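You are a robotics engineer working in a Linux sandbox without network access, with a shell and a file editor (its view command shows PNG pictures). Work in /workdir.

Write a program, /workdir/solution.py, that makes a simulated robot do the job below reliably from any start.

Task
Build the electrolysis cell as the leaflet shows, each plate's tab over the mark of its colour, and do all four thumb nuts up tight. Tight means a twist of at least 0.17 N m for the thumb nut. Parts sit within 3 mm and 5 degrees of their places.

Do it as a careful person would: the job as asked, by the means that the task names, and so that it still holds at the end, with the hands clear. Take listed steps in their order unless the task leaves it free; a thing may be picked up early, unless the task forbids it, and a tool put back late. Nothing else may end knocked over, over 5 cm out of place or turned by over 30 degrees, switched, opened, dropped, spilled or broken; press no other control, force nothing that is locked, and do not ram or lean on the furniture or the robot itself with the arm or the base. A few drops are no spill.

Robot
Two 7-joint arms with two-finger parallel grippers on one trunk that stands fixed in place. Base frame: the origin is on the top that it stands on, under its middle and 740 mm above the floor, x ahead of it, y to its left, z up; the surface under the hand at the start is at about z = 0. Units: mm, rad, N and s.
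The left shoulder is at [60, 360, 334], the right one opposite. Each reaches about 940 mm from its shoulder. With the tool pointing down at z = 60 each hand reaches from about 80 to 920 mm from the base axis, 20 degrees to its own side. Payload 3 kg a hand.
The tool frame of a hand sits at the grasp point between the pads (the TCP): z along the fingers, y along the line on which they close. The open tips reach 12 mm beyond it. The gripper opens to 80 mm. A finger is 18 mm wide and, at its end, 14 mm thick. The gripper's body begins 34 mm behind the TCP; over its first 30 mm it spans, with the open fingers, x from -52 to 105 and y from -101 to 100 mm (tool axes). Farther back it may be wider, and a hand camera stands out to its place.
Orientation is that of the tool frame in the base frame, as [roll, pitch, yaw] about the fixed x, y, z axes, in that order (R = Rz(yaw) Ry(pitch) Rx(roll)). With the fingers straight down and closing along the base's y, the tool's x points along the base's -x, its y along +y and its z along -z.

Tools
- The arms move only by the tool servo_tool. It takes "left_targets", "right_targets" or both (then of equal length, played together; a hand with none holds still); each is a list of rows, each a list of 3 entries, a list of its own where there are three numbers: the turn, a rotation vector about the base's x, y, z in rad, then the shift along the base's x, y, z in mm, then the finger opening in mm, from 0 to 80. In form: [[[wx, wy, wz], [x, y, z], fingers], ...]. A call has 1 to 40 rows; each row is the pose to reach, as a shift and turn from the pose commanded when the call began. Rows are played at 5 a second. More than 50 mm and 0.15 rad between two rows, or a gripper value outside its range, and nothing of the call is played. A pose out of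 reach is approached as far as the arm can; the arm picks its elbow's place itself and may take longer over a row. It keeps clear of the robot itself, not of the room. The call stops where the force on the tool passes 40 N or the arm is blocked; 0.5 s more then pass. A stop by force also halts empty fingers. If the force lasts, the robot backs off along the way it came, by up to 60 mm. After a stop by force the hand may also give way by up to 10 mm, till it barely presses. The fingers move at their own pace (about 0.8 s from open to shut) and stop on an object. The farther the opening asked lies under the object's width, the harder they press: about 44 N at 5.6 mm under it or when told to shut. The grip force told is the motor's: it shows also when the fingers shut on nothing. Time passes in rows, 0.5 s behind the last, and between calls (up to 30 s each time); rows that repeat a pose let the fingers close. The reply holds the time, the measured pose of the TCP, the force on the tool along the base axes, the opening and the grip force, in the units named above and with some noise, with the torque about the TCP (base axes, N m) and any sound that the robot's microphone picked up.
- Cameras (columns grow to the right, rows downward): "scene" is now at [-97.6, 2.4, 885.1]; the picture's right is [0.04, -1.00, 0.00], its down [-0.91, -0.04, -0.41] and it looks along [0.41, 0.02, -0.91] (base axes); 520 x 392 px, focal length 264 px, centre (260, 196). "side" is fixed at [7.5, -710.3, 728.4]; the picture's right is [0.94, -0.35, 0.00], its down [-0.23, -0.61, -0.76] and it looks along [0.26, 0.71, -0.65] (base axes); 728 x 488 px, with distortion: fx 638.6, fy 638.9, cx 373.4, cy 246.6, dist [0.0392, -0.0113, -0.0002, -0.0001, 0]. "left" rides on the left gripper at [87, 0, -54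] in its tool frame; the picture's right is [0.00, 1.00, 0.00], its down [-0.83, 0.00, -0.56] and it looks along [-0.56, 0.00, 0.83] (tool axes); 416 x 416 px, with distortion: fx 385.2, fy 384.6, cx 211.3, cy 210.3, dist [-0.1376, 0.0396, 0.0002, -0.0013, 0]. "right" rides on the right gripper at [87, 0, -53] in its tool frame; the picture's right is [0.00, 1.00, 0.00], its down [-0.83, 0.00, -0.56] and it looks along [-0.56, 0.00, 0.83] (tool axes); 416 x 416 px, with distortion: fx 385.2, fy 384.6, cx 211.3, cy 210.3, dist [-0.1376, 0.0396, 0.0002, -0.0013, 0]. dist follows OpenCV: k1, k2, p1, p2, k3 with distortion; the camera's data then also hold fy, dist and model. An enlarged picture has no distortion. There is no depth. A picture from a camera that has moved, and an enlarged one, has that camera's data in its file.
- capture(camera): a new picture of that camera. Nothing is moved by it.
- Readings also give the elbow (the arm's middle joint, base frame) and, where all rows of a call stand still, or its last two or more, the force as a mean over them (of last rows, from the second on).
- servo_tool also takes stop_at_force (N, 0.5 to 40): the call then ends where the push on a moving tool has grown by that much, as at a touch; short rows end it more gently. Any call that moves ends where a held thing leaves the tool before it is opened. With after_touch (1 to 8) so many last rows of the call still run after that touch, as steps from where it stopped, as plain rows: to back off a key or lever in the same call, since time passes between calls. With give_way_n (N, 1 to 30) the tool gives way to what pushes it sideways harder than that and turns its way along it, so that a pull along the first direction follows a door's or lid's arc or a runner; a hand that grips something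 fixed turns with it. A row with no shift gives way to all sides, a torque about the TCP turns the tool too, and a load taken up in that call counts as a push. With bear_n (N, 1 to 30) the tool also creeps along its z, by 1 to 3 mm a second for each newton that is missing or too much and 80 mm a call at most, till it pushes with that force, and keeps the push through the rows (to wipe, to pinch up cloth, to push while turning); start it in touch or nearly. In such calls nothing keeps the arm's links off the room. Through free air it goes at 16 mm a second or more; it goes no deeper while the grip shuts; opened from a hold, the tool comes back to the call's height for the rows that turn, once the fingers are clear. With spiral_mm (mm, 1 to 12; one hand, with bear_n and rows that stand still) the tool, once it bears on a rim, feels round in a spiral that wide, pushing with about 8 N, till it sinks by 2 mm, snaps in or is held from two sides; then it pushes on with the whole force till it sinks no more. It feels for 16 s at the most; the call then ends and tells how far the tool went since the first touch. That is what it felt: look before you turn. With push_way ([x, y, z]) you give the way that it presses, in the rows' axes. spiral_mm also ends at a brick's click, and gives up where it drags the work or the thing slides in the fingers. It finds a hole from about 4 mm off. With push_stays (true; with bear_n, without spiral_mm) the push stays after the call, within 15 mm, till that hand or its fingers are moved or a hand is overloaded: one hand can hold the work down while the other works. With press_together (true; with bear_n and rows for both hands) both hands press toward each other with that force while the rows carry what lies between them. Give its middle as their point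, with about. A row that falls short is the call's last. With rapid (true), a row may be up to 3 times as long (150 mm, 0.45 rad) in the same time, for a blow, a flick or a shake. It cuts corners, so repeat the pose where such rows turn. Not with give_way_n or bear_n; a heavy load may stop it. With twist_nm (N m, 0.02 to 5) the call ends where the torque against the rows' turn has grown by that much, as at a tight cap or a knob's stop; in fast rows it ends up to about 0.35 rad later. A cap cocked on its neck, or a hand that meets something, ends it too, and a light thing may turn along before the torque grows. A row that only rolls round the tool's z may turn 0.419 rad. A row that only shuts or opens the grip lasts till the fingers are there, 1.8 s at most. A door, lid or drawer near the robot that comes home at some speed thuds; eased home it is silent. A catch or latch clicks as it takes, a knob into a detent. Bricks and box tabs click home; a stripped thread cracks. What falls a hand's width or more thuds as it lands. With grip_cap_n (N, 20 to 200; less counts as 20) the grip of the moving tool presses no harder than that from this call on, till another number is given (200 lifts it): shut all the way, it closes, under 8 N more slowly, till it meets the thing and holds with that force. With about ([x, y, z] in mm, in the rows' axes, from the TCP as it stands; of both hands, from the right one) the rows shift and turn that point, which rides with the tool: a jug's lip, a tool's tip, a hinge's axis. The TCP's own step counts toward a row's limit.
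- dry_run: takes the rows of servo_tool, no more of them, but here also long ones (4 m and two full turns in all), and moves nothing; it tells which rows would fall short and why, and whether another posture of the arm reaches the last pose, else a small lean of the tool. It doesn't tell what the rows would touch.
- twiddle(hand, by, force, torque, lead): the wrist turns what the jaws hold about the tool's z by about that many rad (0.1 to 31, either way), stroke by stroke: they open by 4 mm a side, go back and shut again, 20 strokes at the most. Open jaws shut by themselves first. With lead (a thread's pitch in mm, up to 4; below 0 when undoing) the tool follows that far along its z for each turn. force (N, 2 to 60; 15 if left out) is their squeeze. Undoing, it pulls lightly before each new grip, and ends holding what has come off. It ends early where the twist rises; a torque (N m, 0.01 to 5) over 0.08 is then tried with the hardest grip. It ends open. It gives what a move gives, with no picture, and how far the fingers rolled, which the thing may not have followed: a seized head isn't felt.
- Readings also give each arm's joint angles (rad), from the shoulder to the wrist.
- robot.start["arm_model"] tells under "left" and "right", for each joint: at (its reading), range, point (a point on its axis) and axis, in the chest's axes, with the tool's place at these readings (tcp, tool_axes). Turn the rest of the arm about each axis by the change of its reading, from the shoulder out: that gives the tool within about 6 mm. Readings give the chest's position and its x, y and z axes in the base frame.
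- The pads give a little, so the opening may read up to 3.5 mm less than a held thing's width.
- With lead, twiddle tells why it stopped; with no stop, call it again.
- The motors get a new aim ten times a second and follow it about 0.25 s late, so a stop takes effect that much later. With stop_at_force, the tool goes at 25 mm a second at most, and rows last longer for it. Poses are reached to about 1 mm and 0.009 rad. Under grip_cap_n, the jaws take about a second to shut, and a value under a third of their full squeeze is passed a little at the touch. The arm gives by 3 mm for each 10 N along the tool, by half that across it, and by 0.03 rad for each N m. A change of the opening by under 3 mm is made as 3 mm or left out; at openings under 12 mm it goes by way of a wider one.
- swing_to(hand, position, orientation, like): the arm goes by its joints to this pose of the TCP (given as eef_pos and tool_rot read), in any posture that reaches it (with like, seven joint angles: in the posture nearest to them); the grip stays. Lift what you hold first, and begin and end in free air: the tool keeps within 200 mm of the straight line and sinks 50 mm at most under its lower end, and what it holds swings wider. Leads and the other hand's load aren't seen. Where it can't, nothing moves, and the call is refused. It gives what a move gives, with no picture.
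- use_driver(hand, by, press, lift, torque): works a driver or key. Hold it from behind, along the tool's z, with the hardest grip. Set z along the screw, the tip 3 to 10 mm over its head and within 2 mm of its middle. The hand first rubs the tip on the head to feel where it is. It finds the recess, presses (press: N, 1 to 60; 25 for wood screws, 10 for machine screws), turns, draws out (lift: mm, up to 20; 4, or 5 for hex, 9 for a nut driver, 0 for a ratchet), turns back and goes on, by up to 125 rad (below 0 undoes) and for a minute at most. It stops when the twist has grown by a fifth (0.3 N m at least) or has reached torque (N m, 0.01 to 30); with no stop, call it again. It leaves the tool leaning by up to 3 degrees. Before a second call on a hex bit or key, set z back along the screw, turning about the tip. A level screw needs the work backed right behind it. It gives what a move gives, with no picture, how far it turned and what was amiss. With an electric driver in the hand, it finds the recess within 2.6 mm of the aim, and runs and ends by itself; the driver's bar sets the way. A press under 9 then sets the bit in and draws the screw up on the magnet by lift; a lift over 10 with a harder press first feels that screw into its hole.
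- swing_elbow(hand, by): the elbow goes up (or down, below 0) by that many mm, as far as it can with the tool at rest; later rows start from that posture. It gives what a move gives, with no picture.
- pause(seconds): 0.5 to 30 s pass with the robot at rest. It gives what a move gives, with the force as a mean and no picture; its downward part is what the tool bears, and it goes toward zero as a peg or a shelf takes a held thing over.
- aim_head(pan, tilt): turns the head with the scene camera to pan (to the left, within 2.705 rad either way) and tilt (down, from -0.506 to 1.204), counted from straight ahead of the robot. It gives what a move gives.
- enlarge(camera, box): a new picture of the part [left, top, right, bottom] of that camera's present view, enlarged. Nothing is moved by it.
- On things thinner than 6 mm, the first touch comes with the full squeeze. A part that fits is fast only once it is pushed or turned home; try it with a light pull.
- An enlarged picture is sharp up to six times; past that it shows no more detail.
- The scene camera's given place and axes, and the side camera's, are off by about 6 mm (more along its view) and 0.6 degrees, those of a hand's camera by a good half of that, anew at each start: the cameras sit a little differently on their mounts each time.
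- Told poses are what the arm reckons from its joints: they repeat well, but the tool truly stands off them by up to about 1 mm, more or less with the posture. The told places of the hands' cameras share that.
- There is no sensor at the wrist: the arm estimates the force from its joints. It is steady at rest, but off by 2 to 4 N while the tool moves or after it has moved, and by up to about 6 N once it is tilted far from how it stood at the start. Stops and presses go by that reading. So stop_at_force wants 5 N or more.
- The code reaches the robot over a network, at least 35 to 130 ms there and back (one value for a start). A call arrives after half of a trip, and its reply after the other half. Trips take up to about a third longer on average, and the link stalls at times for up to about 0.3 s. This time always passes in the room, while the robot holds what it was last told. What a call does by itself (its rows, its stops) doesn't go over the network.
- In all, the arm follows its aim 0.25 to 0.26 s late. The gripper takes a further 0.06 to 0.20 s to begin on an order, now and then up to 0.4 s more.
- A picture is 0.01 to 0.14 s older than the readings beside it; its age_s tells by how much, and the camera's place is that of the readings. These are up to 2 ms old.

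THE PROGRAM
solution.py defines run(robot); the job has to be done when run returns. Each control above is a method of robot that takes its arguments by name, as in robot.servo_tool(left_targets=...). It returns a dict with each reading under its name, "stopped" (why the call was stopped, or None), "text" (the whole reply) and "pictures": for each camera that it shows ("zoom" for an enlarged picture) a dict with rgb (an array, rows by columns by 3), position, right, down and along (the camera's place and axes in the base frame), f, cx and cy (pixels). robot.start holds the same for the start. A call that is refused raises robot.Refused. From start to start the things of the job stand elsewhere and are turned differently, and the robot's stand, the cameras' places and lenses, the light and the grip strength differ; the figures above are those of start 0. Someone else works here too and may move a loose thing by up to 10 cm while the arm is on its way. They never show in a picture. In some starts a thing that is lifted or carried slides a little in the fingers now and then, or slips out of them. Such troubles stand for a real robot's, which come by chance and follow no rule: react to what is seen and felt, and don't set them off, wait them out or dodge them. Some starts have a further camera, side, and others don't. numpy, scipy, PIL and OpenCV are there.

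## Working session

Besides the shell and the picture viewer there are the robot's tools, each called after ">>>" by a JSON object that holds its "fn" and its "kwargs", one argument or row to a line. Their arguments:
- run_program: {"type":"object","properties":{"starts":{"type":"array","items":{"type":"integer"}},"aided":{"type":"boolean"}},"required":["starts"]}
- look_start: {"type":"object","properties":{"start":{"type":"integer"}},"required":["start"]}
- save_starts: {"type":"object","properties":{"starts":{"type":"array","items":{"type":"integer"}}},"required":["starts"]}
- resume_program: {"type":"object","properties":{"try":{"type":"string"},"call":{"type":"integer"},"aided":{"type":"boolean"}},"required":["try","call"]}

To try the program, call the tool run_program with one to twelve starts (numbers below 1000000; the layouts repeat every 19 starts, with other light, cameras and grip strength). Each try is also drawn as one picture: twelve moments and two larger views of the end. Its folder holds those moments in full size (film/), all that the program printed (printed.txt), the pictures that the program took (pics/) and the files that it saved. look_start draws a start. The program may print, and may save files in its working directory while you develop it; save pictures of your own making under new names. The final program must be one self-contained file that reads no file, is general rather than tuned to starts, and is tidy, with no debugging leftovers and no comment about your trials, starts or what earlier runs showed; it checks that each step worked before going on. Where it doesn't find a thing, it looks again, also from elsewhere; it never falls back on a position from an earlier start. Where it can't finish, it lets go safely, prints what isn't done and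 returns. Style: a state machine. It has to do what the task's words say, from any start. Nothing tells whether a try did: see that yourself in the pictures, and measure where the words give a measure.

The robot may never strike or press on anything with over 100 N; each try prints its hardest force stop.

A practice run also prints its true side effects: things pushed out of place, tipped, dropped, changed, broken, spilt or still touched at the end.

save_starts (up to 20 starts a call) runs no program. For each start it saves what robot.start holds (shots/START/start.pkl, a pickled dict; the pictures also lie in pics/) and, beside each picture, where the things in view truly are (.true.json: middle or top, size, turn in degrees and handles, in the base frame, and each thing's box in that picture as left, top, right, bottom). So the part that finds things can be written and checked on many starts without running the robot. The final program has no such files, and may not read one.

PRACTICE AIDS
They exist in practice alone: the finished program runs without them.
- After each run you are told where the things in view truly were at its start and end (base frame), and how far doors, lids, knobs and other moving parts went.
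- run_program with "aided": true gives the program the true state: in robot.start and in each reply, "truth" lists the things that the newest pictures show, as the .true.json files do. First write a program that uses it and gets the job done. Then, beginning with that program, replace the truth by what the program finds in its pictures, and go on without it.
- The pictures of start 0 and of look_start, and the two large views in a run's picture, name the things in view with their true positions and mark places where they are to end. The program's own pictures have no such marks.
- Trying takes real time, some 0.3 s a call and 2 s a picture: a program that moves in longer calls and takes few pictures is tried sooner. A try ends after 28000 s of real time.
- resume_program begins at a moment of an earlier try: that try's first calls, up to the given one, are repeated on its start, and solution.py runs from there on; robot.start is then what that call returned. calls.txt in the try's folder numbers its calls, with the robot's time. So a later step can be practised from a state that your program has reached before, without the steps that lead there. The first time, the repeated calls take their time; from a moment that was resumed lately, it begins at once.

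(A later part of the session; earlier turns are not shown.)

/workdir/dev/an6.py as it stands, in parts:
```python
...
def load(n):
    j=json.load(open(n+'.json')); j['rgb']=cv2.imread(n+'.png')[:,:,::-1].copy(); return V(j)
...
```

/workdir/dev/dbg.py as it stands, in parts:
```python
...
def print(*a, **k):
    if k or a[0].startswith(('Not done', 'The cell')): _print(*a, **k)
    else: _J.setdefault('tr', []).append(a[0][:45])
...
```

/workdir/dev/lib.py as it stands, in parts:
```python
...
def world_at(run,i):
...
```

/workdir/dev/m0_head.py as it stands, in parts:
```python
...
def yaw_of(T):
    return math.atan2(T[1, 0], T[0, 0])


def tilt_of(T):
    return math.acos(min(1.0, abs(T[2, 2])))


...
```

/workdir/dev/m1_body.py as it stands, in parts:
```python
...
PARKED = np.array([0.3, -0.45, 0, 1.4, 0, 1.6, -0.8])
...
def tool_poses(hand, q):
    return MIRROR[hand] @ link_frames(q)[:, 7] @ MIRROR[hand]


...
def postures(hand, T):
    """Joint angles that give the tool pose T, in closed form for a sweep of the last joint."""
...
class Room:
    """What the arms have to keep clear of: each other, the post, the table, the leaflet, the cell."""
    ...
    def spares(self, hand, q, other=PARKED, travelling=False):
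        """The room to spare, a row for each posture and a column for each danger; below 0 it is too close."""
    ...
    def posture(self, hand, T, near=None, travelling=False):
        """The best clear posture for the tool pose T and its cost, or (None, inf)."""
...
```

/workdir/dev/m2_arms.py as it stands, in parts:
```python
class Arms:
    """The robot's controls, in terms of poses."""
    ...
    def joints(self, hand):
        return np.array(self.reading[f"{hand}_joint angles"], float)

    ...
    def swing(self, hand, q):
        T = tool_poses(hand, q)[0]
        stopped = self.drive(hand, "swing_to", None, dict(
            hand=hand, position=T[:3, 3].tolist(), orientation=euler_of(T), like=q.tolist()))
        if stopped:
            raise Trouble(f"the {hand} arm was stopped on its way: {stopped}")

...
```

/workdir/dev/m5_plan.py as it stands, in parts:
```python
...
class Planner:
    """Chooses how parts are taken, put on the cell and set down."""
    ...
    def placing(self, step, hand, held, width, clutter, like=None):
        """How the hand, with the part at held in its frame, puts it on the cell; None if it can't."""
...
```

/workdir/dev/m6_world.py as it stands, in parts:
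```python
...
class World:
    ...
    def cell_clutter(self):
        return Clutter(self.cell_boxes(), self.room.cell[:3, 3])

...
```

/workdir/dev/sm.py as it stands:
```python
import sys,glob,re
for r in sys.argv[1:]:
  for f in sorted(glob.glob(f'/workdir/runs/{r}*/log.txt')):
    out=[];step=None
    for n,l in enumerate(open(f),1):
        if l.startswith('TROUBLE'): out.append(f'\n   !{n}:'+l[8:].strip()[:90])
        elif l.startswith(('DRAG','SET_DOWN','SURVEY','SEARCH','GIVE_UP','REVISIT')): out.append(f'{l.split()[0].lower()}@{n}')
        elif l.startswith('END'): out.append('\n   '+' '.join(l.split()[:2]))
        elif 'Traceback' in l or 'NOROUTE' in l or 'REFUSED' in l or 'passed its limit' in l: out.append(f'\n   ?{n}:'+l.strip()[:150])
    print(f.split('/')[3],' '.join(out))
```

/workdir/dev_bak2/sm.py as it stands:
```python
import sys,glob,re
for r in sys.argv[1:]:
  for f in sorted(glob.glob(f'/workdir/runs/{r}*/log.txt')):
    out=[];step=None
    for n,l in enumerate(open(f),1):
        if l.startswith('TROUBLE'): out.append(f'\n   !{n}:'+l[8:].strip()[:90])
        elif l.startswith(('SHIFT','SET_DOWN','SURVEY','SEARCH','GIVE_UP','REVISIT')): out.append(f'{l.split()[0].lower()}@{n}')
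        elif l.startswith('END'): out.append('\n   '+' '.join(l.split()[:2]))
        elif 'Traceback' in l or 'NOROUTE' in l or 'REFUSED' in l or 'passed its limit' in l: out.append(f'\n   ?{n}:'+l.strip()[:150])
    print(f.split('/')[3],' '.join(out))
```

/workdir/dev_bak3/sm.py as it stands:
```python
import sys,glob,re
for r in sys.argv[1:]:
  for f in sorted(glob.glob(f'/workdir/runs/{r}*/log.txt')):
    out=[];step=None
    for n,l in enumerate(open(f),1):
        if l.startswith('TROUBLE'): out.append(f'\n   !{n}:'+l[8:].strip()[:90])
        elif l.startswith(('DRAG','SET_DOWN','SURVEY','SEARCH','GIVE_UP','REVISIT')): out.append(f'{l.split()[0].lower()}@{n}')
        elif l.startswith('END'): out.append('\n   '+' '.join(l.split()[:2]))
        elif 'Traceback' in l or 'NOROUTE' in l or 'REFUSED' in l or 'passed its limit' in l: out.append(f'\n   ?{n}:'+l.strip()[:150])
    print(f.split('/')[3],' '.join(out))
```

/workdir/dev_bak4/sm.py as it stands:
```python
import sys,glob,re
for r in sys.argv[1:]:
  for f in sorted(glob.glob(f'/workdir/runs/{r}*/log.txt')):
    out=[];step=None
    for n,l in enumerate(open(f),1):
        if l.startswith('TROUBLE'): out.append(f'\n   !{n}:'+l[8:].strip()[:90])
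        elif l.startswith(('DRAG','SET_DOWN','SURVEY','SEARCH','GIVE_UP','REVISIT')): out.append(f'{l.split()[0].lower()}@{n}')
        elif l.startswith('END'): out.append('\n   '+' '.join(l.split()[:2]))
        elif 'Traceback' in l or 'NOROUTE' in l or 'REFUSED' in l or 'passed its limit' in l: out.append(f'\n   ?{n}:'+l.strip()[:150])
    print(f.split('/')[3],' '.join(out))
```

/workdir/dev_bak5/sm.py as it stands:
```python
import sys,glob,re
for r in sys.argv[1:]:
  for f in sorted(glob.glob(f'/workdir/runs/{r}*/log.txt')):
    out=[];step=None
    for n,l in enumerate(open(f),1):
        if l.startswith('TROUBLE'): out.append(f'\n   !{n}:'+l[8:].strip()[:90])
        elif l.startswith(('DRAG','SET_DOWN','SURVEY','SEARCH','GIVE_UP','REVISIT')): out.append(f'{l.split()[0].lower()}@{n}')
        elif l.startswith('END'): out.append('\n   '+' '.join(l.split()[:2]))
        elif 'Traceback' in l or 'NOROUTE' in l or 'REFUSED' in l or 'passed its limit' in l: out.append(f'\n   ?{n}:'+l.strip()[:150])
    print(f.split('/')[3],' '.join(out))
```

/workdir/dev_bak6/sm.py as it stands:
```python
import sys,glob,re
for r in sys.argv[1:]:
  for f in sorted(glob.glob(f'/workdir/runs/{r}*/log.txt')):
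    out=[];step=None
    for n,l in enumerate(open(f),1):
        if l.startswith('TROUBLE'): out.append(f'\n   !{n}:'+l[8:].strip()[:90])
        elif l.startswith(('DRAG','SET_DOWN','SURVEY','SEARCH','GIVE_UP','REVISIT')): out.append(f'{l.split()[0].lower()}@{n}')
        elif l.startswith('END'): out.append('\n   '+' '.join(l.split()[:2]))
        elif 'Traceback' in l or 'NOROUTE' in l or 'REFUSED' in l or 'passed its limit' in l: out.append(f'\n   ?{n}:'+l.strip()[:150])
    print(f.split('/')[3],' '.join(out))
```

```bash
cd /workdir/dev; python3 sm.py 035 | cut -c1-190
```

```text
035_start68 
   !103:grip the part slipped out of the fingers search@110 
   !171:choose there is no way to take the anode plate as it seems to lie search@174 
   !317:grip the part slipped out of the fingers search@322 
   !353:carry the part slipped out of the fingers search@358 
   !385:grip the part slipped out of the fingers search@392 
   !418:grip the part slipped out of the fingers search@425 
   !454:grip the part slipped out of the fingers search@461 
   !487:grip the part slipped out of the fingers search@494 
   !523:grip the part slipped out of the fingers search@530 
   !555:grip the part slipped out of the fingers search@562 set_down@655 set_down@748 
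   !1110:grip the part slipped out of the fingers search@1117 set_down@1261 
   END 1911.2
035_start76 
   !317:grip the part slipped out of the fingers search@324 
   END 1551.4
035_start78 
   !154:grip the part slipped out of the fingers search@161 
   !297:grip the part slipped out of the fingers search@302 
   !331:grip the part slipped out of the fingers 
   !355:grip the part slipped out of the fingers set_down@386 set_down@478 
   !825:carry the part slipped out of the fingers search@830 set_down@1053 
   END 1718.2
035_start79 
   !179:grip the part slipped out of the fingers search@184 
   !268:carry the part slipped out of the fingers search@273 
   ?309:#188 swing_to REFUSED swing_to was refused: it found no way there; nothing moved 
   ?310:#189 swing_to REFUSED swing_to was refused: it found no way there; nothing moved 
   ?312:#191 swing_to REFUSED swing_to was refused: it found no way there; nothing moved 
   ?313:#192 swing_to REFUSED swing_to was refused: it found no way there; nothing moved 
   ?314:#193 swing_to REFUSED swing_to was refused: it found no way there; nothing moved 
   ?316:#195 swing_to REFUSED swing_to was refused: it found no way there; nothing moved 
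   ?317:#196 swing_to REFUSED swing_to was refused: it found no way there; nothing moved 
   ?318:#197 swing_to REFUSED swing_to was refused: it found no way there; nothing moved 
   !319:carry the right arm finds no way 
   ?325:#201 swing_to REFUSED swing_to was refused: it found no way there; nothing moved 
   ?327:#203 swing_to REFUSED swing_to was refused: it found no way there; nothing moved 
   ?329:#205 swing_to REFUSED swing_to was refused: it found no way there; nothing moved 
   ?331:#207 swing_to REFUSED swing_to was refused: it found no way there; nothing moved 
   ?333:#209 swing_to REFUSED swing_to was refused: it found no way there; nothing moved 
   ?335:#211 swing_to REFUSED swing_to was refused: it found no way there; nothing moved 
   ?337:#213 swing_to REFUSED swing_to was refused: it found no way there; nothing moved 
   ?339:#215 swing_to REFUSED swing_to was refused: it found no way there; nothing moved 
   !340:carry the right arm finds no way 
   !353:align the cell is not where it was 
   ?365:#234 swing_to REFUSED swing_to was refused: it found no way there; nothing moved 
   ?367:#236 swing_to REFUSED swing_to was refused: it found no way there; nothing moved 
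   ?369:#238 swing_to REFUSED swing_to was refused: it found no way there; nothing moved 
   ?371:#240 swing_to REFUSED swing_to was refused: it found no way there; nothing moved 
   ?373:#242 swing_to REFUSED swing_to was refused: it found no way there; nothing moved 
   ?375:#244 swing_to REFUSED swing_to was refused: it found no way there; nothing moved 
   ?377:#246 swing_to REFUSED swing_to was refused: it found no way there; nothing moved 
   ?379:#248 swing_to REFUSED swing_to was refused: it found no way there; nothing moved 
   !380:carry the right arm finds no way drag@530 
   !806:grip the part slipped out of the fingers search@813 set_down@1053 set_down@1106 set_down@1156 
   !1187:grip the part slipped out of the fingers search@1194 
   END 1947.9
035_start80 drag@263 
   !297:grip the fingers do not hold the cathode plate search@304 
   !329:grip the part slipped out of the fingers 
   !364:grip the part slipped out of the fingers search@370 
   !380:choose there is no way to take the cathode plate as it seems to lie search@383 
   ?407:#250 379.7 servo r {'grip_cap_n': 20} [297.7 353.2  16.5] y92 t1 w 56.8 g 0.1 F [2.0, -0.6, 2.0] Mz 0.1 stopped in row 1 (right hand): the force on th 
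   !411:grip the fingers do not hold the cathode plate search@416 survey@426 
   !432:choose there is no way to take the cathode plate as it seems to lie search@435 survey@443 
   !455:approach the cathode plate is not where it was search@459 
   !467:choose there is no way to take the cathode plate as it seems to lie search@470 survey@478 give_up@483 
   END 445.5
035_start81 
   ?218:#130 swing_to REFUSED swing_to was refused: it found no way there; nothing moved 
   ?219:#131 swing_to REFUSED swing_to was refused: it found no way there; nothing moved 
   ?220:#132 swing_to REFUSED swing_to was refused: it found no way there; nothing moved 
   ?221:#133 swing_to REFUSED swing_to was refused: it found no way there; nothing moved 
   ?222:#134 swing_to REFUSED swing_to was refused: it found no way there; nothing moved 
   ?223:#135 swing_to REFUSED swing_to was refused: it found no way there; nothing moved 
   ?224:#136 swing_to REFUSED swing_to was refused: it found no way there; nothing moved 
   ?225:#137 swing_to REFUSED swing_to was refused: it found no way there; nothing moved 
   !226:carry the left arm finds no way 
   ?231:#140 swing_to REFUSED swing_to was refused: it found no way there; nothing moved 
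   ?232:#141 swing_to REFUSED swing_to was refused: it found no way there; nothing moved 
   ?233:#142 swing_to REFUSED swing_to was refused: it found no way there; nothing moved 
   ?234:#143 swing_to REFUSED swing_to was refused: it found no way there; nothing moved 
   ?235:#144 swing_to REFUSED swing_to was refused: it found no way there; nothing moved 
   ?236:#145 swing_to REFUSED swing_to was refused: it found no way there; nothing moved 
   ?237:#146 swing_to REFUSED swing_to was refused: it found no way there; nothing moved 
   ?238:#147 swing_to REFUSED swing_to was refused: it found no way there; nothing moved 
   !239:carry the left arm finds no way 
   ?244:#150 swing_to REFUSED swing_to was refused: it found no way there; nothing moved 
   ?245:#151 swing_to REFUSED swing_to was refused: it found no way there; nothing moved 
   ?246:#152 swing_to REFUSED swing_to was refused: it found no way there; nothing moved 
   ?247:#153 swing_to REFUSED swing_to was refused: it found no way there; nothing moved 
   ?248:#154 swing_to REFUSED swing_to was refused: it found no way there; nothing moved 
   ?249:#155 swing_to REFUSED swing_to was refused: it found no way there; nothing moved 
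   ?250:#156 swing_to REFUSED swing_to was refused: it found no way there; nothing moved 
   ?251:#157 swing_to REFUSED swing_to was refused: it found no way there; nothing moved 
   !252:carry the left arm finds no way 
   ?257:#160 swing_to REFUSED swing_to was refused: it found no way there; nothing moved 
   ?258:#161 swing_to REFUSED swing_to was refused: it found no way there; nothing moved 
   ?259:#162 swing_to REFUSED swing_to was refused: it found no way there; nothing moved 
   ?260:#163 swing_to REFUSED swing_to was refused: it found no way there; nothing moved 
   ?261:#164 swing_to REFUSED swing_to was refused: it found no way there; nothing moved 
   ?262:#165 swing_to REFUSED swing_to was refused: it found no way there; nothing moved 
   ?263:#166 swing_to REFUSED swing_to was refused: it found no way there; nothing moved 
   ?264:#167 swing_to REFUSED swing_to was refused: it found no way there; nothing moved 
   !265:carry the left arm finds no way 
   ?270:#170 swing_to REFUSED swing_to was refused: it found no way there; nothing moved 
   ?271:#171 swing_to REFUSED swing_to was refused: it found no way there; nothing moved 
   ?272:#172 swing_to REFUSED swing_to was refused: it found no way there; nothing moved 
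   ?273:#173 swing_to REFUSED swing_to was refused: it found no way there; nothing moved 
   ?274:#174 swing_to REFUSED swing_to was refused: it found no way there; nothing moved 
   ?275:#175 swing_to REFUSED swing_to was refused: it found no way there; nothing moved 
   ?276:#176 swing_to REFUSED swing_to was refused: it found no way there; nothing moved 
   ?277:#177 swing_to REFUSED swing_to was refused: it found no way there; nothing moved 
   !278:carry the left arm finds no way 
   ?283:#180 swing_to REFUSED swing_to was refused: it found no way there; nothing moved 
   ?284:#181 swing_to REFUSED swing_to was refused: it found no way there; nothing moved 
   ?285:#182 swing_to REFUSED swing_to was refused: it found no way there; nothing moved 
   ?286:#183 swing_to REFUSED swing_to was refused: it found no way there; nothing moved 
   ?287:#184 swing_to REFUSED swing_to was refused: it found no way there; nothing moved 
   ?288:#185 swing_to REFUSED swing_to was refused: it found no way there; nothing moved 
   ?289:#186 swing_to REFUSED swing_to was refused: it found no way there; nothing moved 
   ?290:#187 swing_to REFUSED swing_to was refused: it found no way there; nothing moved 
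   !291:carry the left arm finds no way 
   ?296:#190 swing_to REFUSED swing_to was refused: it found no way there; nothing moved 
   ?297:#191 swing_to REFUSED swing_to was refused: it found no way there; nothing moved 
   ?298:#192 swing_to REFUSED swing_to was refused: it found no way there; nothing moved 
   ?299:#193 swing_to REFUSED swing_to was refused: it found no way there; nothing moved 
   ?300:#194 swing_to REFUSED swing_to was refused: it found no way there; nothing moved 
   ?301:#195 swing_to REFUSED swing_to was refused: it found no way there; nothing moved 
   ?302:#196 swing_to REFUSED swing_to was refused: it found no way there; nothing moved 
   ?303:#197 swing_to REFUSED swing_to was refused: it found no way there; nothing moved 
   !304:carry the left arm finds no way 
   ?309:#200 swing_to REFUSED swing_to was refused: it found no way there; nothing moved 
   ?310:#201 swing_to REFUSED swing_to was refused: it found no way there; nothing moved 
   ?311:#202 swing_to REFUSED swing_to was refused: it found no way there; nothing moved 
   ?312:#203 swing_to REFUSED swing_to was refused: it found no way there; nothing moved 
   ?313:#204 swing_to REFUSED swing_to was refused: it found no way there; nothing moved 
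   ?314:#205 swing_to REFUSED swing_to was refused: it found no way there; nothing moved 
   ?315:#206 swing_to REFUSED swing_to was refused: it found no way there; nothing moved 
   ?316:#207 swing_to REFUSED swing_to was refused: it found no way there; nothing moved 
   !317:carry the left arm finds no way 
   ?322:#210 swing_to REFUSED swing_to was refused: it found no way there; nothing moved 
   ?323:#211 swing_to REFUSED swing_to was refused: it found no way there; nothing moved 
   ?324:#212 swing_to REFUSED swing_to was refused: it found no way there; nothing moved 
   ?325:#213 swing_to REFUSED swing_to was refused: it found no way there; nothing moved 
   ?326:#214 swing_to REFUSED swing_to was refused: it found no way there; nothing moved 
   ?327:#215 swing_to REFUSED swing_to was refused: it found no way there; nothing moved 
   ?328:#216 swing_to REFUSED swing_to was refused: it found no way there; nothing moved 
   ?329:#217 swing_to REFUSED swing_to was refused: it found no way there; nothing moved 
   !330:carry the left arm finds no way 
   ?335:#220 swing_to REFUSED swing_to was refused: it found no way there; nothing moved 
   ?336:#221 swing_to REFUSED swing_to was refused: it found no way there; nothing moved 
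   ?337:#222 swing_to REFUSED swing_to was refused: it found no way there; nothing moved 
   ?338:#223 swing_to REFUSED swing_to was refused: it found no way there; nothing moved 
   ?339:#224 swing_to REFUSED swing_to was refused: it found no way there; nothing moved 
   ?340:#225 swing_to REFUSED swing_to was refused: it found no way there; nothing moved 
   ?341:#226 swing_to REFUSED swing_to was refused: it found no way there; nothing moved 
   ?342:#227 swing_to REFUSED swing_to was refused: it found no way there; nothing moved 
   !343:carry the left arm finds no way 
   ?348:#230 swing_to REFUSED swing_to was refused: it found no way there; nothing moved 
   ?349:#231 swing_to REFUSED swing_to was refused: it found no way there; nothing moved 
   ?350:#232 swing_to REFUSED swing_to was refused: it found no way there; nothing moved 
   ?351:#233 swing_to REFUSED swing_to was refused: it found no way there; nothing moved 
   ?352:#234 swing_to REFUSED swing_to was refused: it found no way there; nothing moved 
   ?353:#235 swing_to REFUSED swing_to was refused: it found no way there; nothing moved 
   ?354:#236 swing_to REFUSED swing_to was refused: it found no way there; nothing moved 
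   ?355:#237 swing_to REFUSED swing_to was refused: it found no way there; nothing moved 
   !356:carry the left arm finds no way 
   ?361:#240 swing_to REFUSED swing_to was refused: it found no way there; nothing moved 
   ?362:#241 swing_to REFUSED swing_to was refused: it found no way there; nothing moved 
   ?363:#242 swing_to REFUSED swing_to was refused: it found no way there; nothing moved 
   ?364:#243 swing_to REFUSED swing_to was refused: it found no way there; nothing moved 
   ?365:#244 swing_to REFUSED swing_to was refused: it found no way there; nothing moved 
   ?366:#245 swing_to REFUSED swing_to was refused: it found no way there; nothing moved 
   ?367:#246 swing_to REFUSED swing_to was refused: it found no way there; nothing moved 
   ?368:#247 swing_to REFUSED swing_to was refused: it found no way there; nothing moved 
   !369:carry the left arm finds no way 
   ?374:#250 swing_to REFUSED swing_to was refused: it found no way there; nothing moved 
   ?375:#251 swing_to REFUSED swing_to was refused: it found no way there; nothing moved 
   ?376:#252 swing_to REFUSED swing_to was refused: it found no way there; nothing moved 
   ?377:#253 swing_to REFUSED swing_to was refused: it found no way there; nothing moved 
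   ?378:#254 swing_to REFUSED swing_to was refused: it found no way there; nothing moved 
   ?379:#255 swing_to REFUSED swing_to was refused: it found no way there; nothing moved 
   ?380:#256 swing_to REFUSED swing_to was refused: it found no way there; nothing moved 
   ?381:#257 swing_to REFUSED swing_to was refused: it found no way there; nothing moved 
   !382:carry the left arm finds no way 
   ?387:#260 swing_to REFUSED swing_to was refused: it found no way there; nothing moved 
   ?388:#261 swing_to REFUSED swing_to was refused: it found no way there; nothing moved 
   ?389:#262 swing_to REFUSED swing_to was refused: it found no way there; nothing moved 
   ?390:#263 swing_to REFUSED swing_to was refused: it found no way there; nothing moved 
   ?391:#264 swing_to REFUSED swing_to was refused: it found no way there; nothing moved 
   ?392:#265 swing_to REFUSED swing_to was refused: it found no way there; nothing moved 
   ?393:#266 swing_to REFUSED swing_to was refused: it found no way there; nothing moved 
   ?394:#267 swing_to REFUSED swing_to was refused: it found no way there; nothing moved 
   !395:carry the left arm finds no way give_up@397 
   ?398:#268 swing_to REFUSED swing_to was refused: it found no way there; nothing moved 
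   ?399:#269 swing_to REFUSED swing_to was refused: it found no way there; nothing moved 
   ?400:#270 swing_to REFUSED swing_to was refused: it found no way there; nothing moved 
   ?401:#271 swing_to REFUSED swing_to was refused: it found no way there; nothing moved 
   ?402:#272 swing_to REFUSED swing_to was refused: it found no way there; nothing moved 
   ?403:#273 swing_to REFUSED swing_to was refused: it found no way there; nothing moved 
   ?404:#274 swing_to REFUSED swing_to was refused: it found no way there; nothing moved 
   ?405:#275 swing_to REFUSED swing_to was refused: it found no way there; nothing moved 
   END 250.0
035_start82 
   !280:grip the part slipped out of the fingers search@285 survey@293 
   !321:grip the part slipped out of the fingers drag@339 
   !481:carry the part slipped out of the fingers search@486 
   !674:grip the part slipped out of the fingers search@681 
   END 1493.7
035_start83 
   END 1436.2
035_start84 
   !223:align the part slipped out of the fingers 
   !233:approach the membrane frame is not where it was search@238 survey@246 search@253 
   !346:carry the part slipped out of the fingers search@351 
   !417:check the cathode plate does not lie on its seat 
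   !420:choose there is no way to take the cathode plate as it seems to lie search@423 
   !454:choose there is no way to take the cathode plate as it seems to lie search@457 
   !472:choose there is no way to take the cathode plate as it seems to lie search@475 
   !503:choose there is no way to take the cathode plate as it seems to lie search@506 
   !521:choose there is no way to take the cathode plate as it seems to lie search@524 
   !552:choose there is no way to take the cathode plate as it seems to lie search@555 
   !571:choose there is no way to take the cathode plate as it seems to lie search@574 
   !589:choose there is no way to take the cathode plate as it seems to lie search@592 
   !618:choose there is no way to take the cathode plate as it seems to lie search@621 
   !636:choose there is no way to take the cathode plate as it seems to lie search@639 set_down@1217 
   END 1660.1
035_start85 
   ?217:#128 180.2 servo l {'stop_at_force': 5.0} [436.9 454.7  18.3] y91 t20 w 66.0 g 0.0 F [0.3, -0.1, 1.5] Mz -0.01 stopped in row 10 (left hand): the forc 
   !439:grip the part slipped out of the fingers search@446 set_down@632 
   !679:carry the part slipped out of the fingers search@684 
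   !911:grip the part slipped out of the fingers search@916 
   !962:carry the part slipped out of the fingers search@967 
   !1013:carry the part slipped out of the fingers search@1018 
   !1044:grip the part slipped out of the fingers search@1051 set_down@1099 set_down@1150 
   !1253:choose there is no way to take the thumb nut as it seems to lie search@1256 
   !1272:choose there is no way to take the thumb nut as it seems to lie search@1275 
   !1291:choose there is no way to take the thumb nut as it seems to lie search@1294 
   !1313:choose there is no way to take the thumb nut as it seems to lie search@1316 
   !1332:choose there is no way to take the thumb nut as it seems to lie search@1335 
   !1351:choose there is no way to take the thumb nut as it seems to lie search@1354 
   !1370:choose there is no way to take the thumb nut as it seems to lie search@1373 
   !1392:choose there is no way to take the thumb nut as it seems to lie search@1395 
   !1411:choose there is no way to take the thumb nut as it seems to lie search@1414 
   !1430:choose there is no way to take the thumb nut as it seems to lie search@1433 
   !1449:choose there is no way to take the thumb nut as it seems to lie search@1452 
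   !1468:choose there is no way to take the thumb nut as it seems to lie search@1471 
   !1487:choose there is no way to take the thumb nut as it seems to lie search@1490 
   !1506:choose there is no way to take the thumb nut as it seems to lie give_up@1508 
   !2503:tighten the cell is not where it was 
   !2519:tighten the cell is not where it was 
   END 2610.9
035_start86 drag@357 
   END 1355.5
035_start87 
   !137:choose there is no way to take the anode plate as it seems to lie search@140 set_down@334 set_down@427 set_down@903 
   END 1630.2
```

```bash
cd /workdir/dev; cat > sm.py <<'EOF'
import sys,glob,re
for r in sys.argv[1:]:
  for f in sorted(glob.glob(f'/workdir/runs/{r}*/log.txt')):
    out=[];last=None
    for n,l in enumerate(open(f),1):
        if l.startswith('TROUBLE'):
            t=l[8:].strip()[:70]
            if 'slipped out' in t: out.append(f'slip@{n}')
            elif t==last: out.append(f'!{n}')
            else: out.append(f'\n   !{n}:'+t); last=t
        elif l.startswith(('DRAG','SET_DOWN','SURVEY','GIVE_UP','REVISIT')): out.append(f'{l.split()[0].lower()}@{n}')
        elif l.startswith('END'): out.append(' '.join(l.split()[:2]))
        elif 'REFUSED' in l: out.append('R')
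        elif 'Traceback' in l or 'NOROUTE' in l or 'passed its limit' in l: out.append(f'\n   ?{n}:'+l.strip()[:130])
    print(f.split('/')[3],re.sub(r'(R )+',lambda m:f'R*{len(m.group(0))//2} ',' '.join(out)))
EOF
cd ..; sed -n 190,230p runs/035_start81/log.txt | grep -v REFUSED | cut -c1-200; echo; sed -n 296,382p runs/035_start79/log.txt | cut -c1-150
```

```text
CHOOSE membrane frame 2
   plan left (325.8 405.0 16.5 y-76 t180) c2.6 w56.0 o66 floor  part (325.8 405.0 6.0 y-76 t0) held None cpu1
APPROACH membrane frame 2
  #111 160.6 swing l  [428.9  86.4 542.8] y-145 t38 w 64.2 g 0.1 F [0.7, -0.8, 3.3] Mz 0.16  
  #112 164.2 swing l  [396.6 353.1 130.5] y-77 t8 w 64.2 g 0.0 F [0.1, -0.7, 0.4] Mz 0.22  
  #113 165.7 swing l  [325.7 405.4 126.2] y-76 t0 w 64.2 g 0.0 F [-0.1, 0.6, 0.1] Mz 0.17  
  look 22 l
    locate membrane frame (320.4 400.9 19.1 y-77 t0) 0.82  err[-0.6  0.9 -0.9] tt0
    locate gasket (209.9 401.0 15.9 y-88 t1) 0.75  err[-3.1  2.  -4.1] tt0
    best_fit sheet tray (311.5 319.7 -0.2 y-0 t0) 0.52 
  #116 168.6 servo l  [325.9 405.2 126.1] y-76 t0 w 64.2 g 0.0 F [0.0, 0.5, 0.1] Mz 0.18  
  #117 171.5 servo l {'stop_at_force': 12.0} [320.3 400.3  68.7] y-77 t0 w 64.2 g 0.1 F [0.1, -0.1, 0.3] Mz 0.16  
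  look 23 l
    locate membrane frame (320.7 400.8 19.4 y-77 t0) 0.78  err[-0.3  0.8 -0.6] tt0
    best_fit sheet tray (311.5 319.6 -0.2 y-0 t0) 0.53 
   plan left (320.8 400.4 23.9 y-77 t180) c0.8 w56.0 o66   part (320.8 400.4 19.9 y-77 t0) held None cpu2
GRIP membrane frame 2
  #120 174.3 servo l  [321.7 400.1  59. ] y-77 t0 w 64.2 g 0.0 F [1.8, 0.4, 0.6] Mz 0.28  
  #121 175.7 servo l {'stop_at_force': 8.0} [320.8 400.1  40.2] y-77 t0 w 64.2 g 0.0 F [1.5, 1.2, 1.0] Mz 0.24  
  #122 177.3 servo l {'stop_at_force': 5.0} [320.7 400.2  23.8] y-77 t0 w 64.2 g 0.1 F [0.3, 0.6, 0.2] Mz 0.24  
  #123 179.2 servo l {'grip_cap_n': 20} [320.6 400.2  23.8] y-77 t0 w 55.2 g 15.4 F [0.4, -0.7, 2.8] Mz 0.24  
  #124 180.6 servo l  [320.7 400.   38.8] y-77 t0 w 55.2 g 15.7 F [1.2, 0.5, 0.4] Mz 0.21  
  #125 181.8 servo l  [321.  400.1  69.3] y-77 t0 w 55.2 g 15.5 F [-0.4, 0.1, -0.6] Mz 0.2  
  #126 183.1 servo l  [320.6 400.6 133.6] y-77 t0 w 55.2 g 16.0 F [1.2, 2.0, 0.4] Mz 0.19  
CARRY membrane frame 2
  look 24 l
    best_fit membrane frame (320.3 401.3 129.8 y-77 t2) 0.61  err[-0.7  1.3 -0.2] tt1
  #129 186.5 swing l  [328.5 311.2 145.7] y-66 t43 w 55.2 g 15.8 F [1.3, 0.0, 0.4] Mz 0.06  
TROUBLE carry the left arm finds no way
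RECOVER membrane frame 2
CARRY membrane frame 2
  look 25 l
    best_fit membrane frame (326.1 309.2 141.8 y-65 t43) 0.65  err[-0.9  0.2 -1.2] tt43

   plan right (184.1 -62.7 62.0 y-169 t143) c1.7 w56.0 o66 floor  part (177.5 -70.6 53.8 y11 t37) held None cpu5
GRIP membrane frame 2
  #179 297.1 servo r  [178.6 -43.2  89.7] y-169 t37 w 64.2 g 0.1 F [-1.6, 2.5, 0.6] Mz 0.35  
  #180 298.5 servo r {'stop_at_force': 8.0} [181.9 -53.4  75.4] y-169 t37 w 64.2 g 0.0 F [0.0, 5.5, 0.6] Mz 0.14  
  #181 301.1 servo r {'stop_at_force': 5.0} [184.  -64.6  59.6] y-169 t37 w 64.2 g 0.0 F [-1.7, 3.7, 0.0] Mz 0.2  
  #182 302.6 servo r {'grip_cap_n': 20} [184.2 -64.5  59.9] y-169 t37 w 55.2 g 20.9 F [-0.5, 3.5, 1.8] Mz 0.14  
  #183 303.8 servo r  [182.5 -59.1  70.4] y-170 t37 w 55.2 g 21.1 F [-0.2, -5.0, -0.9] Mz -0.02  
  #184 304.9 servo r  [178.1 -42.2  94.2] y-169 t37 w 55.2 g 20.6 F [-0.4, -5.6, -1.3] Mz 0.34  
  #185 306.1 servo r  [177.8 -34.  165. ] y-169 t36 w 55.2 g 20.5 F [-1.7, 2.4, -0.4] Mz 0.35  
CARRY membrane frame 2
  look 33 r
    best_fit membrane frame (169.3 -41.9 155.0 y11 t37) 0.12  err[-1.7 -2.9 -5. ] tt135
    best_fit membrane frame (171.3 -39.1 158.8 y1 t45) 0.44  err[ 0.3 -0.1 -1.2] tt135
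  #188 swing_to REFUSED swing_to was refused: it found no way there; nothing moved
  #189 swing_to REFUSED swing_to was refused: it found no way there; nothing moved
  #190 309.8 swing r  [241.3 -98.  224.1] y-169 t36 w 55.2 g 20.6 F [-0.5, 3.7, 1.7] Mz 0.23  
  #191 swing_to REFUSED swing_to was refused: it found no way there; nothing moved
  #192 swing_to REFUSED swing_to was refused: it found no way there; nothing moved
  #193 swing_to REFUSED swing_to was refused: it found no way there; nothing moved
  #194 311.5 swing r  [ 305.8 -162.2  284. ] y-169 t36 w 55.2 g 20.7 F [0.0, 3.6, -1.0] Mz 0.16  
  #195 swing_to REFUSED swing_to was refused: it found no way there; nothing moved
  #196 swing_to REFUSED swing_to was refused: it found no way there; nothing moved
  #197 swing_to REFUSED swing_to was refused: it found no way there; nothing moved
TROUBLE carry the right arm finds no way
RECOVER membrane frame 2
CARRY membrane frame 2
  look 34 r
    best_fit membrane frame (299.3 -167.3 277.9 y1 t45) 0.61  err[ 0.3 -0.3 -1.1] tt135
  #200 315.0 swing r  [329.7  60.4 347.6] y-168 t1 w 55.2 g 20.7 F [1.6, 1.7, -1.5] Mz 0.06  
  #201 swing_to REFUSED swing_to was refused: it found no way there; nothing moved
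  #202 316.3 swing r  [239.5  60.4 407.8] y-168 t1 w 55.2 g 20.4 F [1.5, 0.7, -0.8] Mz 0.1  
  #203 swing_to REFUSED swing_to was refused: it found no way there; nothing moved
  #204 317.6 swing r  [330.4  60.4 346.7] y-175 t0 w 55.2 g 20.6 F [0.6, -1.1, 0.0] Mz 0.12  
  #205 swing_to REFUSED swing_to was refused: it found no way there; nothing moved
  #206 318.9 swing r  [241.2  60.7 407. ] y-175 t0 w 55.2 g 20.3 F [2.0, 2.4, -0.6] Mz 0.1  
  #207 swing_to REFUSED swing_to was refused: it found no way there; nothing moved
  #208 320.2 swing r  [329.8  60.3 347.4] y178 t1 w 55.2 g 20.6 F [0.4, 1.5, -0.5] Mz -0.03  
  #209 swing_to REFUSED swing_to was refused: it found no way there; nothing moved
  #210 321.4 swing r  [239.9  59.8 407.3] y178 t1 w 55.2 g 20.7 F [1.9, 0.8, 0.2] Mz -0.07  
  #211 swing_to REFUSED swing_to was refused: it found no way there; nothing moved
  #212 322.7 swing r  [330.7  60.  347.5] y171 t1 w 55.2 g 20.8 F [-0.4, 0.8, 0.1] Mz 0.07  
  #213 swing_to REFUSED swing_to was refused: it found no way there; nothing moved
  #214 324.0 swing r  [240.3  60.  407.7] y171 t1 w 55.2 g 20.7 F [0.4, 0.8, -0.9] Mz 0.03  
  #215 swing_to REFUSED swing_to was refused: it found no way there; nothing moved
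TROUBLE carry the right arm finds no way
RECOVER membrane frame 2
CARRY membrane frame 2
  look 35 r
    best_fit membrane frame (234.1 61.7 399.8 y-11 t17) 0.56  err[ 0.1  0.7 -1.2] tt163
  #218 331.3 swing r  [175.3 -78.2 150.4] y1 t16 w 55.2 g 20.5 F [1.8, 2.4, -0.6] Mz 0.15  
   plan right (175.0 -77.8 60.5 y1 t163) c6.9 w56.0 o0   part (177.5 -70.6 53.8 y11 t37) held (7.0 0.6 7.5 y-178 t163) cpu0
ALIGN membrane frame 2
  look 36 r
    best_fit membrane frame (180.1 -79.2 141.7 y-179 t0) 0.62  err[-0.9 -0.2 -0.3] tt179
    best_fit cell base (177.6 -75.3 -0.0 y0 t0) 0.20  err[ -1.4 -12.3  -0. ] tt0
    locate cell base (171.2 -57.2 1.2 y6 t0) 0.27  err[-7.8  5.8  1.2] tt0
    fit cell base (171.0 -57.1 0.0 y6 t0) 0.34  err[-8.   5.9  0. ] tt0
TROUBLE align the cell is not where it was
RECOVER membrane frame 2
FIND_CELL membrane frame 2
  #221 334.7 swing r  [175.3  12.4 211.2] y1 t16 w 55.2 g 20.5 F [2.4, 1.3, 0.5] Mz 0.17  
  #222 337.7 swing r  [ 432.2 -245.3  822.6] y-112 t34 w 55.2 g 21.0 F [0.8, -2.4, -1.4] Mz 0.28  
    search cell base (177.1 -62.3 7.8 y3 t0) 0.76  err[-1.9  0.7  7.8] tt0
    search cell base (175.8 -45.2 9.0 y3 t0) 0.29  err[-3.2 17.8  9. ] tt0
    search cell base (220.1 195.7 0.8 y-97 t0) 0.19  err[ 41.1 258.7   0.8] tt0
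CARRY membrane frame 2
  look 37 r
    best_fit membrane frame (433.6 -249.1 813.2 y60 t30) 0.57  err[ 0.6  0.9 -0.8] tt150
  #233 345.4 swing r  [329.8  60.3 347.3] y-77 t0 w 55.2 g 20.5 F [0.6, 0.6, 0.7] Mz 0.2  
  #234 swing_to REFUSED swing_to was refused: it found no way there; nothing moved
  #235 346.7 swing r  [240.2  60.2 408.2] y-77 t0 w 55.2 g 20.4 F [0.4, 0.3, -2.2] Mz 0.01  
  #236 swing_to REFUSED swing_to was refused: it found no way there; nothing moved
  #237 348.0 swing r  [330.2  60.3 346.7] y-84 t0 w 55.2 g 20.5 F [0.7, -0.3, -0.3] Mz 0.01  
  #238 swing_to REFUSED swing_to was refused: it found no way there; nothing moved
  #239 349.2 swing r  [240.   60.1 406.1] y-84 t0 w 55.2 g 20.3 F [1.8, 0.8, -0.7] Mz 0.1  
  #240 swing_to REFUSED swing_to was refused: it found no way there; nothing moved
  #241 350.5 swing r  [330.1  59.9 347.7] y-91 t1 w 55.2 g 20.1 F [2.1, 1.9, 0.2] Mz 0.03  
  #242 swing_to REFUSED swing_to was refused: it found no way there; nothing moved
  #243 351.6 swing r  [330.   60.  346.8] y-90 t0 w 55.2 g 20.7 F [0.9, 0.1, 0.6] Mz -0.02  
  #244 swing_to REFUSED swing_to was refused: it found no way there; nothing moved
  #245 352.6 swing r  [329.9  60.  346.8] y-90 t0 w 55.2 g 20.5 F [1.3, 0.3, 0.3] Mz 0.06  
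  #246 swing_to REFUSED swing_to was refused: it found no way there; nothing moved
  #247 353.9 swing r  [265.3 123.8 406.4] y-90 t0 w 55.2 g 20.6 F [2.6, 1.3, 0.3] Mz 0.04  
  #248 swing_to REFUSED swing_to was refused: it found no way there; nothing moved
TROUBLE carry the right arm finds no way
RECOVER membrane frame 2
CARRY membrane frame 2
```

```bash
cd /workdir; grep -n " 18[3-9]\.[0-9] s" runs/035_start81/calls.txt; grep -n " 31[0-6]\.[0-9] s" runs/035_start79/calls.txt; python3 - <<'EOF'
import pickle,glob
s=pickle.load(open(sorted(glob.glob('/workdir/shots/*/start.pkl'))[0],'rb'))
for h in ('left','right'):
    m=s['arm_model'][h]
    print([ (j['range']) for j in m['joints']] if 'joints' in m else m)
EOF
cd dev; cat > t43.py <<'EOF'
from lib import *
def show(r,i,width):
    d,room,W,part,step=world_at(r,i); hand=d['hand']
    qs=postures(hand,d['tool']); sp=room.spares(hand,qs)
    ok=abs(qs[:,4])<2.2
    print(r,i,len(qs),ok.sum())
    for k in np.flatnonzero(ok)[::max(1,ok.sum()//6)]: print('  ',qs[k],sp[k][:4].round())
    q0=room.posture(hand,d['tool'])[0]
    P=Planner(room,lambda h: q0 if h==hand and q0 is not None else PARKED)
    pl=P.placing(step,hand,d['held'],width,W.cell_clutter())
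    if pl: print('goal',pl.high,tool_poses(hand,pl.high)[0][:3,3],room.spares(hand,pl.high[None])[0][:4].round(),round(math.degrees(yaw_of(pl.tool))),round(math.degrees(tilt_of(pl.tool))))
show('035_start81',24,56); show('035_start81',25,56); show('035_start79',34,56); show('035_start79',35,56)
EOF
python3 t43.py
```

```text
126:126 183.1 s servo_tool
127:127 184.2 s pause
128:128 184.4 s capture
129:129 186.5 s swing_to
130:130 189.2 s pause
131:131 189.3 s capture
189:189 311.5 s swing_to
190:190 313.0 s pause
191:191 313.1 s capture
192:192 315.0 s swing_to
193:193 316.3 s swing_to
{'at': [0.34505, 0.17191, 0.07226, 1.83015, -0.01431, 1.14057, 0.42062], 'range': [[-2.86234, 2.86234], [-1.72788, 1.72788], [-2.86234, 2.86234], [0.10472, 3.03687], [-2.86234, 2.86234], [-0.57596, 3.12414], [-3.64774, 2.07694]], 'point': [[60.0, 360.0, 0.0], [60.0, 360.0, 0.0], [110.9, 341.7, 311.4], [185.2, 308.7, 297.3], [535.3, 152.7, 211.9], [535.3, 152.7, 211.9], [615.6, 116.7, 104.8]], 'axis': [[0.0, 0.0, -1.0], [0.3383, 0.941, 0.0], [-0.161, 0.0579, -0.9853], [0.4044, 0.9145, -0.0124], [-0.8289, 0.3722, 0.4177], [0.4098, 0.9122, 0.0006], [0.0003, -0.0008, 1.0]], 'slides': [False, False, False, False, False, False, False], 'tcp': [615.5, 116.8, 4.8], 'tool_axes': [[-1.0, 0.0017, 0.0003], [0.0017, 1.0, 0.0008], [-0.0003, 0.0008, -1.0]]}
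{'at': [0.00332, -0.30578, 0.02793, 2.63248, 0.01204, 0.81297, 0.02199], 'range': [[-2.86234, 2.86234], [-1.72788, 1.72788], [-2.86234, 2.86234], [0.10472, 3.03687], [-2.86234, 2.86234], [-0.57596, 3.12414], [-3.64774, 2.07694]], 'point': [[60.0, -360.0, 0.0], [60.0, -360.0, 0.0], [-35.1, -360.3, 301.4], [43.5, -357.8, 326.2], [379.4, -349.4, 122.8], [379.4, -349.4, 122.8], [467.6, -347.5, 16.0]], 'axis': [[0.0, 0.0, 1.0], [-0.0033, 1.0, 0.0], [-0.3011, -0.001, 0.9536], [-0.0299, 0.9995, -0.0084], [0.7275, 0.016, -0.6859], [-0.0216, 0.9998, 0.0004], [0.0021, 0.0004, -1.0]], 'slides': [False, False, False, False, False, False, False], 'tcp': [467.8, -347.4, -84.0], 'tool_axes': [[-1.0, 0.0004, -0.002], [0.0004, 1.0, 0.0004], [0.0021, 0.0004, -1.0]]}
035_start81 24 54 4
   [ 2.    1.43 -1.64  3.02  1.48  1.43  0.77] [  9. 181. -24. 221.]
   [ 2.03  1.14 -1.73  3.03  1.36  1.16  0.81] [  7. 207.  -5. 233.]
   [-1.15 -1.43  1.5   3.02  1.48  1.43  0.77] [  9. 181. -24. 221.]
   [-1.11 -1.14  1.41  3.03  1.36  1.16  0.81] [  7. 207.  -5. 233.]
goal [ 1.12 -0.15  0.01  2.85 -0.01  0.44 -1.74] [214.87  36.19 138.76] [ 57. 218. 102. 238.] 15 0
035_start81 25 65 65
   [ 1.52  1.63 -1.63  2.63  1.31  2.38  0.65] [ 77. 213.  88. 154.]
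   [ 1.66  0.53 -1.71  2.71  0.91  1.46  1.04] [ 76. 361. 169. 192.]
   [-1.96  0.48  1.74  2.8   0.04  1.    1.77] [ 65. 554. 353. 192.]
   [-1.6  -1.36  1.52  2.65  1.24  2.13  0.73] [ 77. 208.  94. 192.]
   [-1.42 -0.39  1.35  2.73  0.82  1.36  1.12] [ 74. 394. 194. 192.]
   [ 0.9  -0.21 -1.04  2.78  0.37  1.06  1.5 ] [ 67. 533. 303. 192.]
   [ 1.21 -0.6  -1.47  2.8  -0.1   1.    1.88] [ 65. 554. 372. 192.]
goal [ 0.99 -0.16  0.15  2.87  0.11  0.42  1.3 ] [213.93  35.69 139.87] [ 56. 223.  98. 239.] -165 2
035_start79 34 81 81
   [ 2.53  1.71 -1.88  2.52  0.76  1.76 -0.38] [ 81. 149. -77. 153.]
   [ 2.8   1.   -1.96  2.59  0.32  1.39  0.12] [ 86. 212.  15. 325.]
   [-0.52 -1.47  1.27  2.55  0.63  1.61 -0.23] [ 82. 166. -61. 229.]
   [-0.23 -0.82  1.09  2.6   0.17  1.35  0.27] [ 89. 225.  59. 335.]
   [ 0.61 -0.39  0.3   2.59 -0.33  1.39  0.77] [ 92. 275. 172. 345.]
   [ 2.05 -0.72 -1.01  2.52 -0.77  1.77  1.27] [ 91. 291. 230. 345.]
   [ 2.55 -1.58 -1.14  2.42 -1.04  2.46  1.77] [ 82. 291. 248. 207.]
goal [ 0.93 -0.27  0.2   2.87  0.37  0.77 -2.35] [175.04 -77.9  150.29] [ 55. 227. 112. 241.] 1 16
035_start79 35 45 45
   [-0.82 -1.65  0.86  2.07  1.26  2.24  0.35] [146. 125. -80. 208.]
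   [-0.39 -1.06  1.06  2.13  0.86  1.68  0.62] [141. 146. -14. 332.]
   [-0.05 -0.65  0.98  2.18  0.53  1.4   0.88] [136. 165.  64. 398.]
   [ 0.51 -0.38  0.57  2.2   0.21  1.28  1.15] [134. 165. 117. 427.]
   [ 1.54 -0.33 -0.33  2.21 -0.11  1.26  1.42] [134. 165. 160. 430.]
   [ 2.24 -0.55 -0.9   2.19 -0.43  1.35  1.69] [135. 165. 183. 410.]
   [ 2.61 -0.91 -1.06  2.15 -0.75  1.57  1.96] [139. 165. 183. 358.]
goal [ 1.22 -0.26 -0.12  2.88  0.25  0.75 -2.26] [175.13 -77.85 150.34] [ 54. 227. 117. 241.] 1 16
```

```bash
cd /workdir/dev; cat > x1.py <<'EOF'
def run(robot):
    np.set_printoptions(precision=2, suppress=True, linewidth=200)
    room = Room(); arms = Arms(robot, room); hand='left'
    q0 = arms.joints(hand); print('q', q0, room.spares(hand, q0[None], arms.joints('right'))[0].round(), 'other', arms.joints('right'))
    def tr(q, label):
        try: arms.swing(hand, q); print(label, 'ok', q, '->', arms.joints(hand)); return True
        except Refusal as e: print(label, 'REF', q, str(e)[22:90]); return False
    for j in range(7):
        for s in (-0.1, 0.1):
            q = q0.copy(); q[j] += s
            if tr(q, f'j{j}{s:+}'):
                tr(q0, ' back')
EOF
cat m0_head.py m1_body.py m2_arms.py x1.py > ../solution.py
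```

```text
(no output)
```

>>> {"fn": "resume_program", "kwargs": {
  "try": "035_start81",
  "call": 129
}}

```text
start 81: the program ran to its end; ended at 213 s after 28 calls; force stops 0; side effects: pem membrane is still touched; picture: runs/036_start81/film.png
truly, at the start (base frame, mm): cell base middle [215.0, 36.0, 40.0], turned -164.0 degrees; cell gasket middle [213.0, 399.0, 20.0], turned -88.0 degrees; anode plate middle [330.0, 257.0, 20.0], turned -94.0 degrees; membrane frame middle [321.0, 400.0, 20.0], turned -77.0 degrees; cathode plate middle [229.0, 274.0, 20.0], turned -93.0 degrees; cell gasket middle [405.0, 245.0, 20.0], turned -90.0 degrees; top cell block middle [200.0, -217.0, 9.0], turned -124.0 degrees; clamp bar middle [355.0, -196.0, 18.0], turned -91.0 degrees; clamp bar middle [340.0, -239.0, 18.0], turned -96.0 degrees; thumb nut middle [344.0, -283.0, 12.0], turned 85.0 degrees; thumb nut middle [65.0, -63.0, 8.0], turned 10.0 degrees; thumb nut middle [358.0, -82.0, 9.0], turned 29.0 degrees; thumb nut middle [510.0, -231.0, 8.0], turned 152.0 degrees; leaflet middle [558.0, 43.0, 133.0], turned -88.0 degrees
truly, at the end (base frame, mm): cell base middle [215.0, 36.0, 40.0], turned -164.0 degrees; cell gasket middle [213.0, 399.0, 20.0], turned -88.0 degrees; anode plate middle [226.0, 39.0, 35.0], turned -165.0 degrees; membrane frame middle [327.0, 309.0, 143.0], turned -66.0 degrees; cathode plate middle [229.0, 274.0, 20.0], turned -93.0 degrees; cell gasket middle [216.0, 36.0, 32.0], turned -164.0 degrees; top cell block middle [200.0, -217.0, 9.0], turned -124.0 degrees; clamp bar middle [355.0, -196.0, 18.0], turned -91.0 degrees; clamp bar middle [340.0, -239.0, 18.0], turned -96.0 degrees;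 thumb nut middle [344.0, -283.0, 12.0], turned 85.0 degrees; thumb nut middle [65.0, -63.0, 8.0], turned 10.0 degrees; thumb nut middle [358.0, -82.0, 9.0], turned 29.0 degrees; thumb nut middle [510.0, -231.0, 8.0], turned 152.0 degrees; leaflet middle [558.0, 43.0, 133.0], turned -88.0 degrees
.63  0.61 -1.68  2.71  0.95  1.53  1.  ] -> [ 1.63  0.61 -1.69  2.71  0.95  1.52  1.  ]
j1-0.1 ok [ 1.63  0.51 -1.68  2.71  0.95  1.53  1.  ] -> [ 1.63  0.53 -1.68  2.7   0.96  1.54  1.  ]
 back ok [ 1.63  0.61 -1.68  2.71  0.95  1.53  1.  ] -> [ 1.63  0.62 -1.68  2.7   0.95  1.53  1.  ]
j1+0.1 ok [ 1.63  0.71 -1.68  2.71  0.95  1.53  1.  ] -> [ 1.63  0.71 -1.69  2.71  0.95  1.53  1.  ]
 back ok [ 1.63  0.61 -1.68  2.71  0.95  1.53  1.  ] -> [ 1.64  0.62 -1.69  2.71  0.95  1.53  1.  ]
j2-0.1 ok [ 1.63  0.61 -1.78  2.71  0.95  1.53  1.  ] -> [ 1.62  0.63 -1.78  2.7   0.96  1.54  0.99]
 back ok [ 1.63  0.61 -1.68  2.71  0.95  1.53  1.  ] -> [ 1.63  0.62 -1.69  2.71  0.96  1.53  1.  ]
j2+0.1 ok [ 1.63  0.61 -1.58  2.71  0.95  1.53  1.  ] -> [ 1.63  0.61 -1.58  2.7   0.95  1.52  1.  ]
 back ok [ 1.63  0.61 -1.68  2.71  0.95  1.53  1.  ] -> [ 1.63  0.62 -1.68  2.7   0.95  1.53  1.  ]
j3-0.1 ok [ 1.63  0.61 -1.68  2.6   0.95  1.53  1.  ] -> [ 1.63  0.61 -1.68  2.6   0.95  1.53  1.  ]
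 back ok [ 1.63  0.61 -1.68  2.71  0.95  1.53  1.  ] -> [ 1.64  0.62 -1.69  2.71  0.96  1.53  1.  ]
j3+0.1 ok [ 1.63  0.61 -1.68  2.81  0.95  1.53  1.  ] -> [ 1.63  0.62 -1.69  2.81  0.96  1.53  0.99]
 back ok [ 1.63  0.61 -1.68  2.71  0.95  1.53  1.  ] -> [ 1.63  0.62 -1.68  2.7   0.95  1.53  1.  ]
j4-0.1 ok [ 1.63  0.61 -1.68  2.71  0.85  1.53  1.  ] -> [ 1.62  0.62 -1.68  2.71  0.86  1.53  0.99]
 back ok [ 1.63  0.61 -1.68  2.71  0.95  1.53  1.  ] -> [ 1.63  0.62 -1.68  2.7   0.95  1.53  0.99]
j4+0.1 ok [ 1.63  0.61 -1.68  2.71  1.05  1.53  1.  ] -> [ 1.63  0.61 -1.68  2.7   1.05  1.53  1.  ]
 back ok [ 1.63  0.61 -1.68  2.71  0.95  1.53  1.  ] -> [ 1.62  0.62 -1.68  2.7   0.95  1.53  1.  ]
j5-0.1 ok [ 1.63  0.61 -1.68  2.71  0.95  1.43  1.  ] -> [ 1.62  0.62 -1.68  2.7   0.95  1.44  0.99]
 back ok [ 1.63  0.61 -1.68  2.71  0.95  1.53  1.  ] -> [ 1.63  0.62 -1.68  2.71  0.95  1.52  1.  ]
j5+0.1 ok [ 1.63  0.61 -1.68  2.71  0.95  1.63  1.  ] -> [ 1.63  0.62 -1.68  2.7   0.95  1.63  1.  ]
 back ok [ 1.63  0.61 -1.68  2.71  0.95  1.53  1.  ] -> [ 1.62  0.61 -1.68  2.7   0.95  1.53  1.  ]
j6-0.1 ok [ 1.63  0.61 -1.68  2.71  0.95  1.53  0.9 ] -> [ 1.63  0.62 -1.68  2.71  0.95  1.53  0.9 ]
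 back ok [ 1.63  0.61 -1.68  2.71  0.95  1.53  1.  ] -> [ 1.63  0.62 -1.68  2.71  0.95  1.53  0.99]
j6+0.1 ok [ 1.63  0.61 -1.68  2.71  0.95  1.53  1.1 ] -> [ 1.63  0.62 -1.68  2.71  0.95  1.53  1.1 ]
 back ok [ 1.63  0.61 -1.68  2.71  0.95  1.53  1.  ] -> [ 1.63  0.62 -1.68  2.71  0.95  1.53  1.  ]
```

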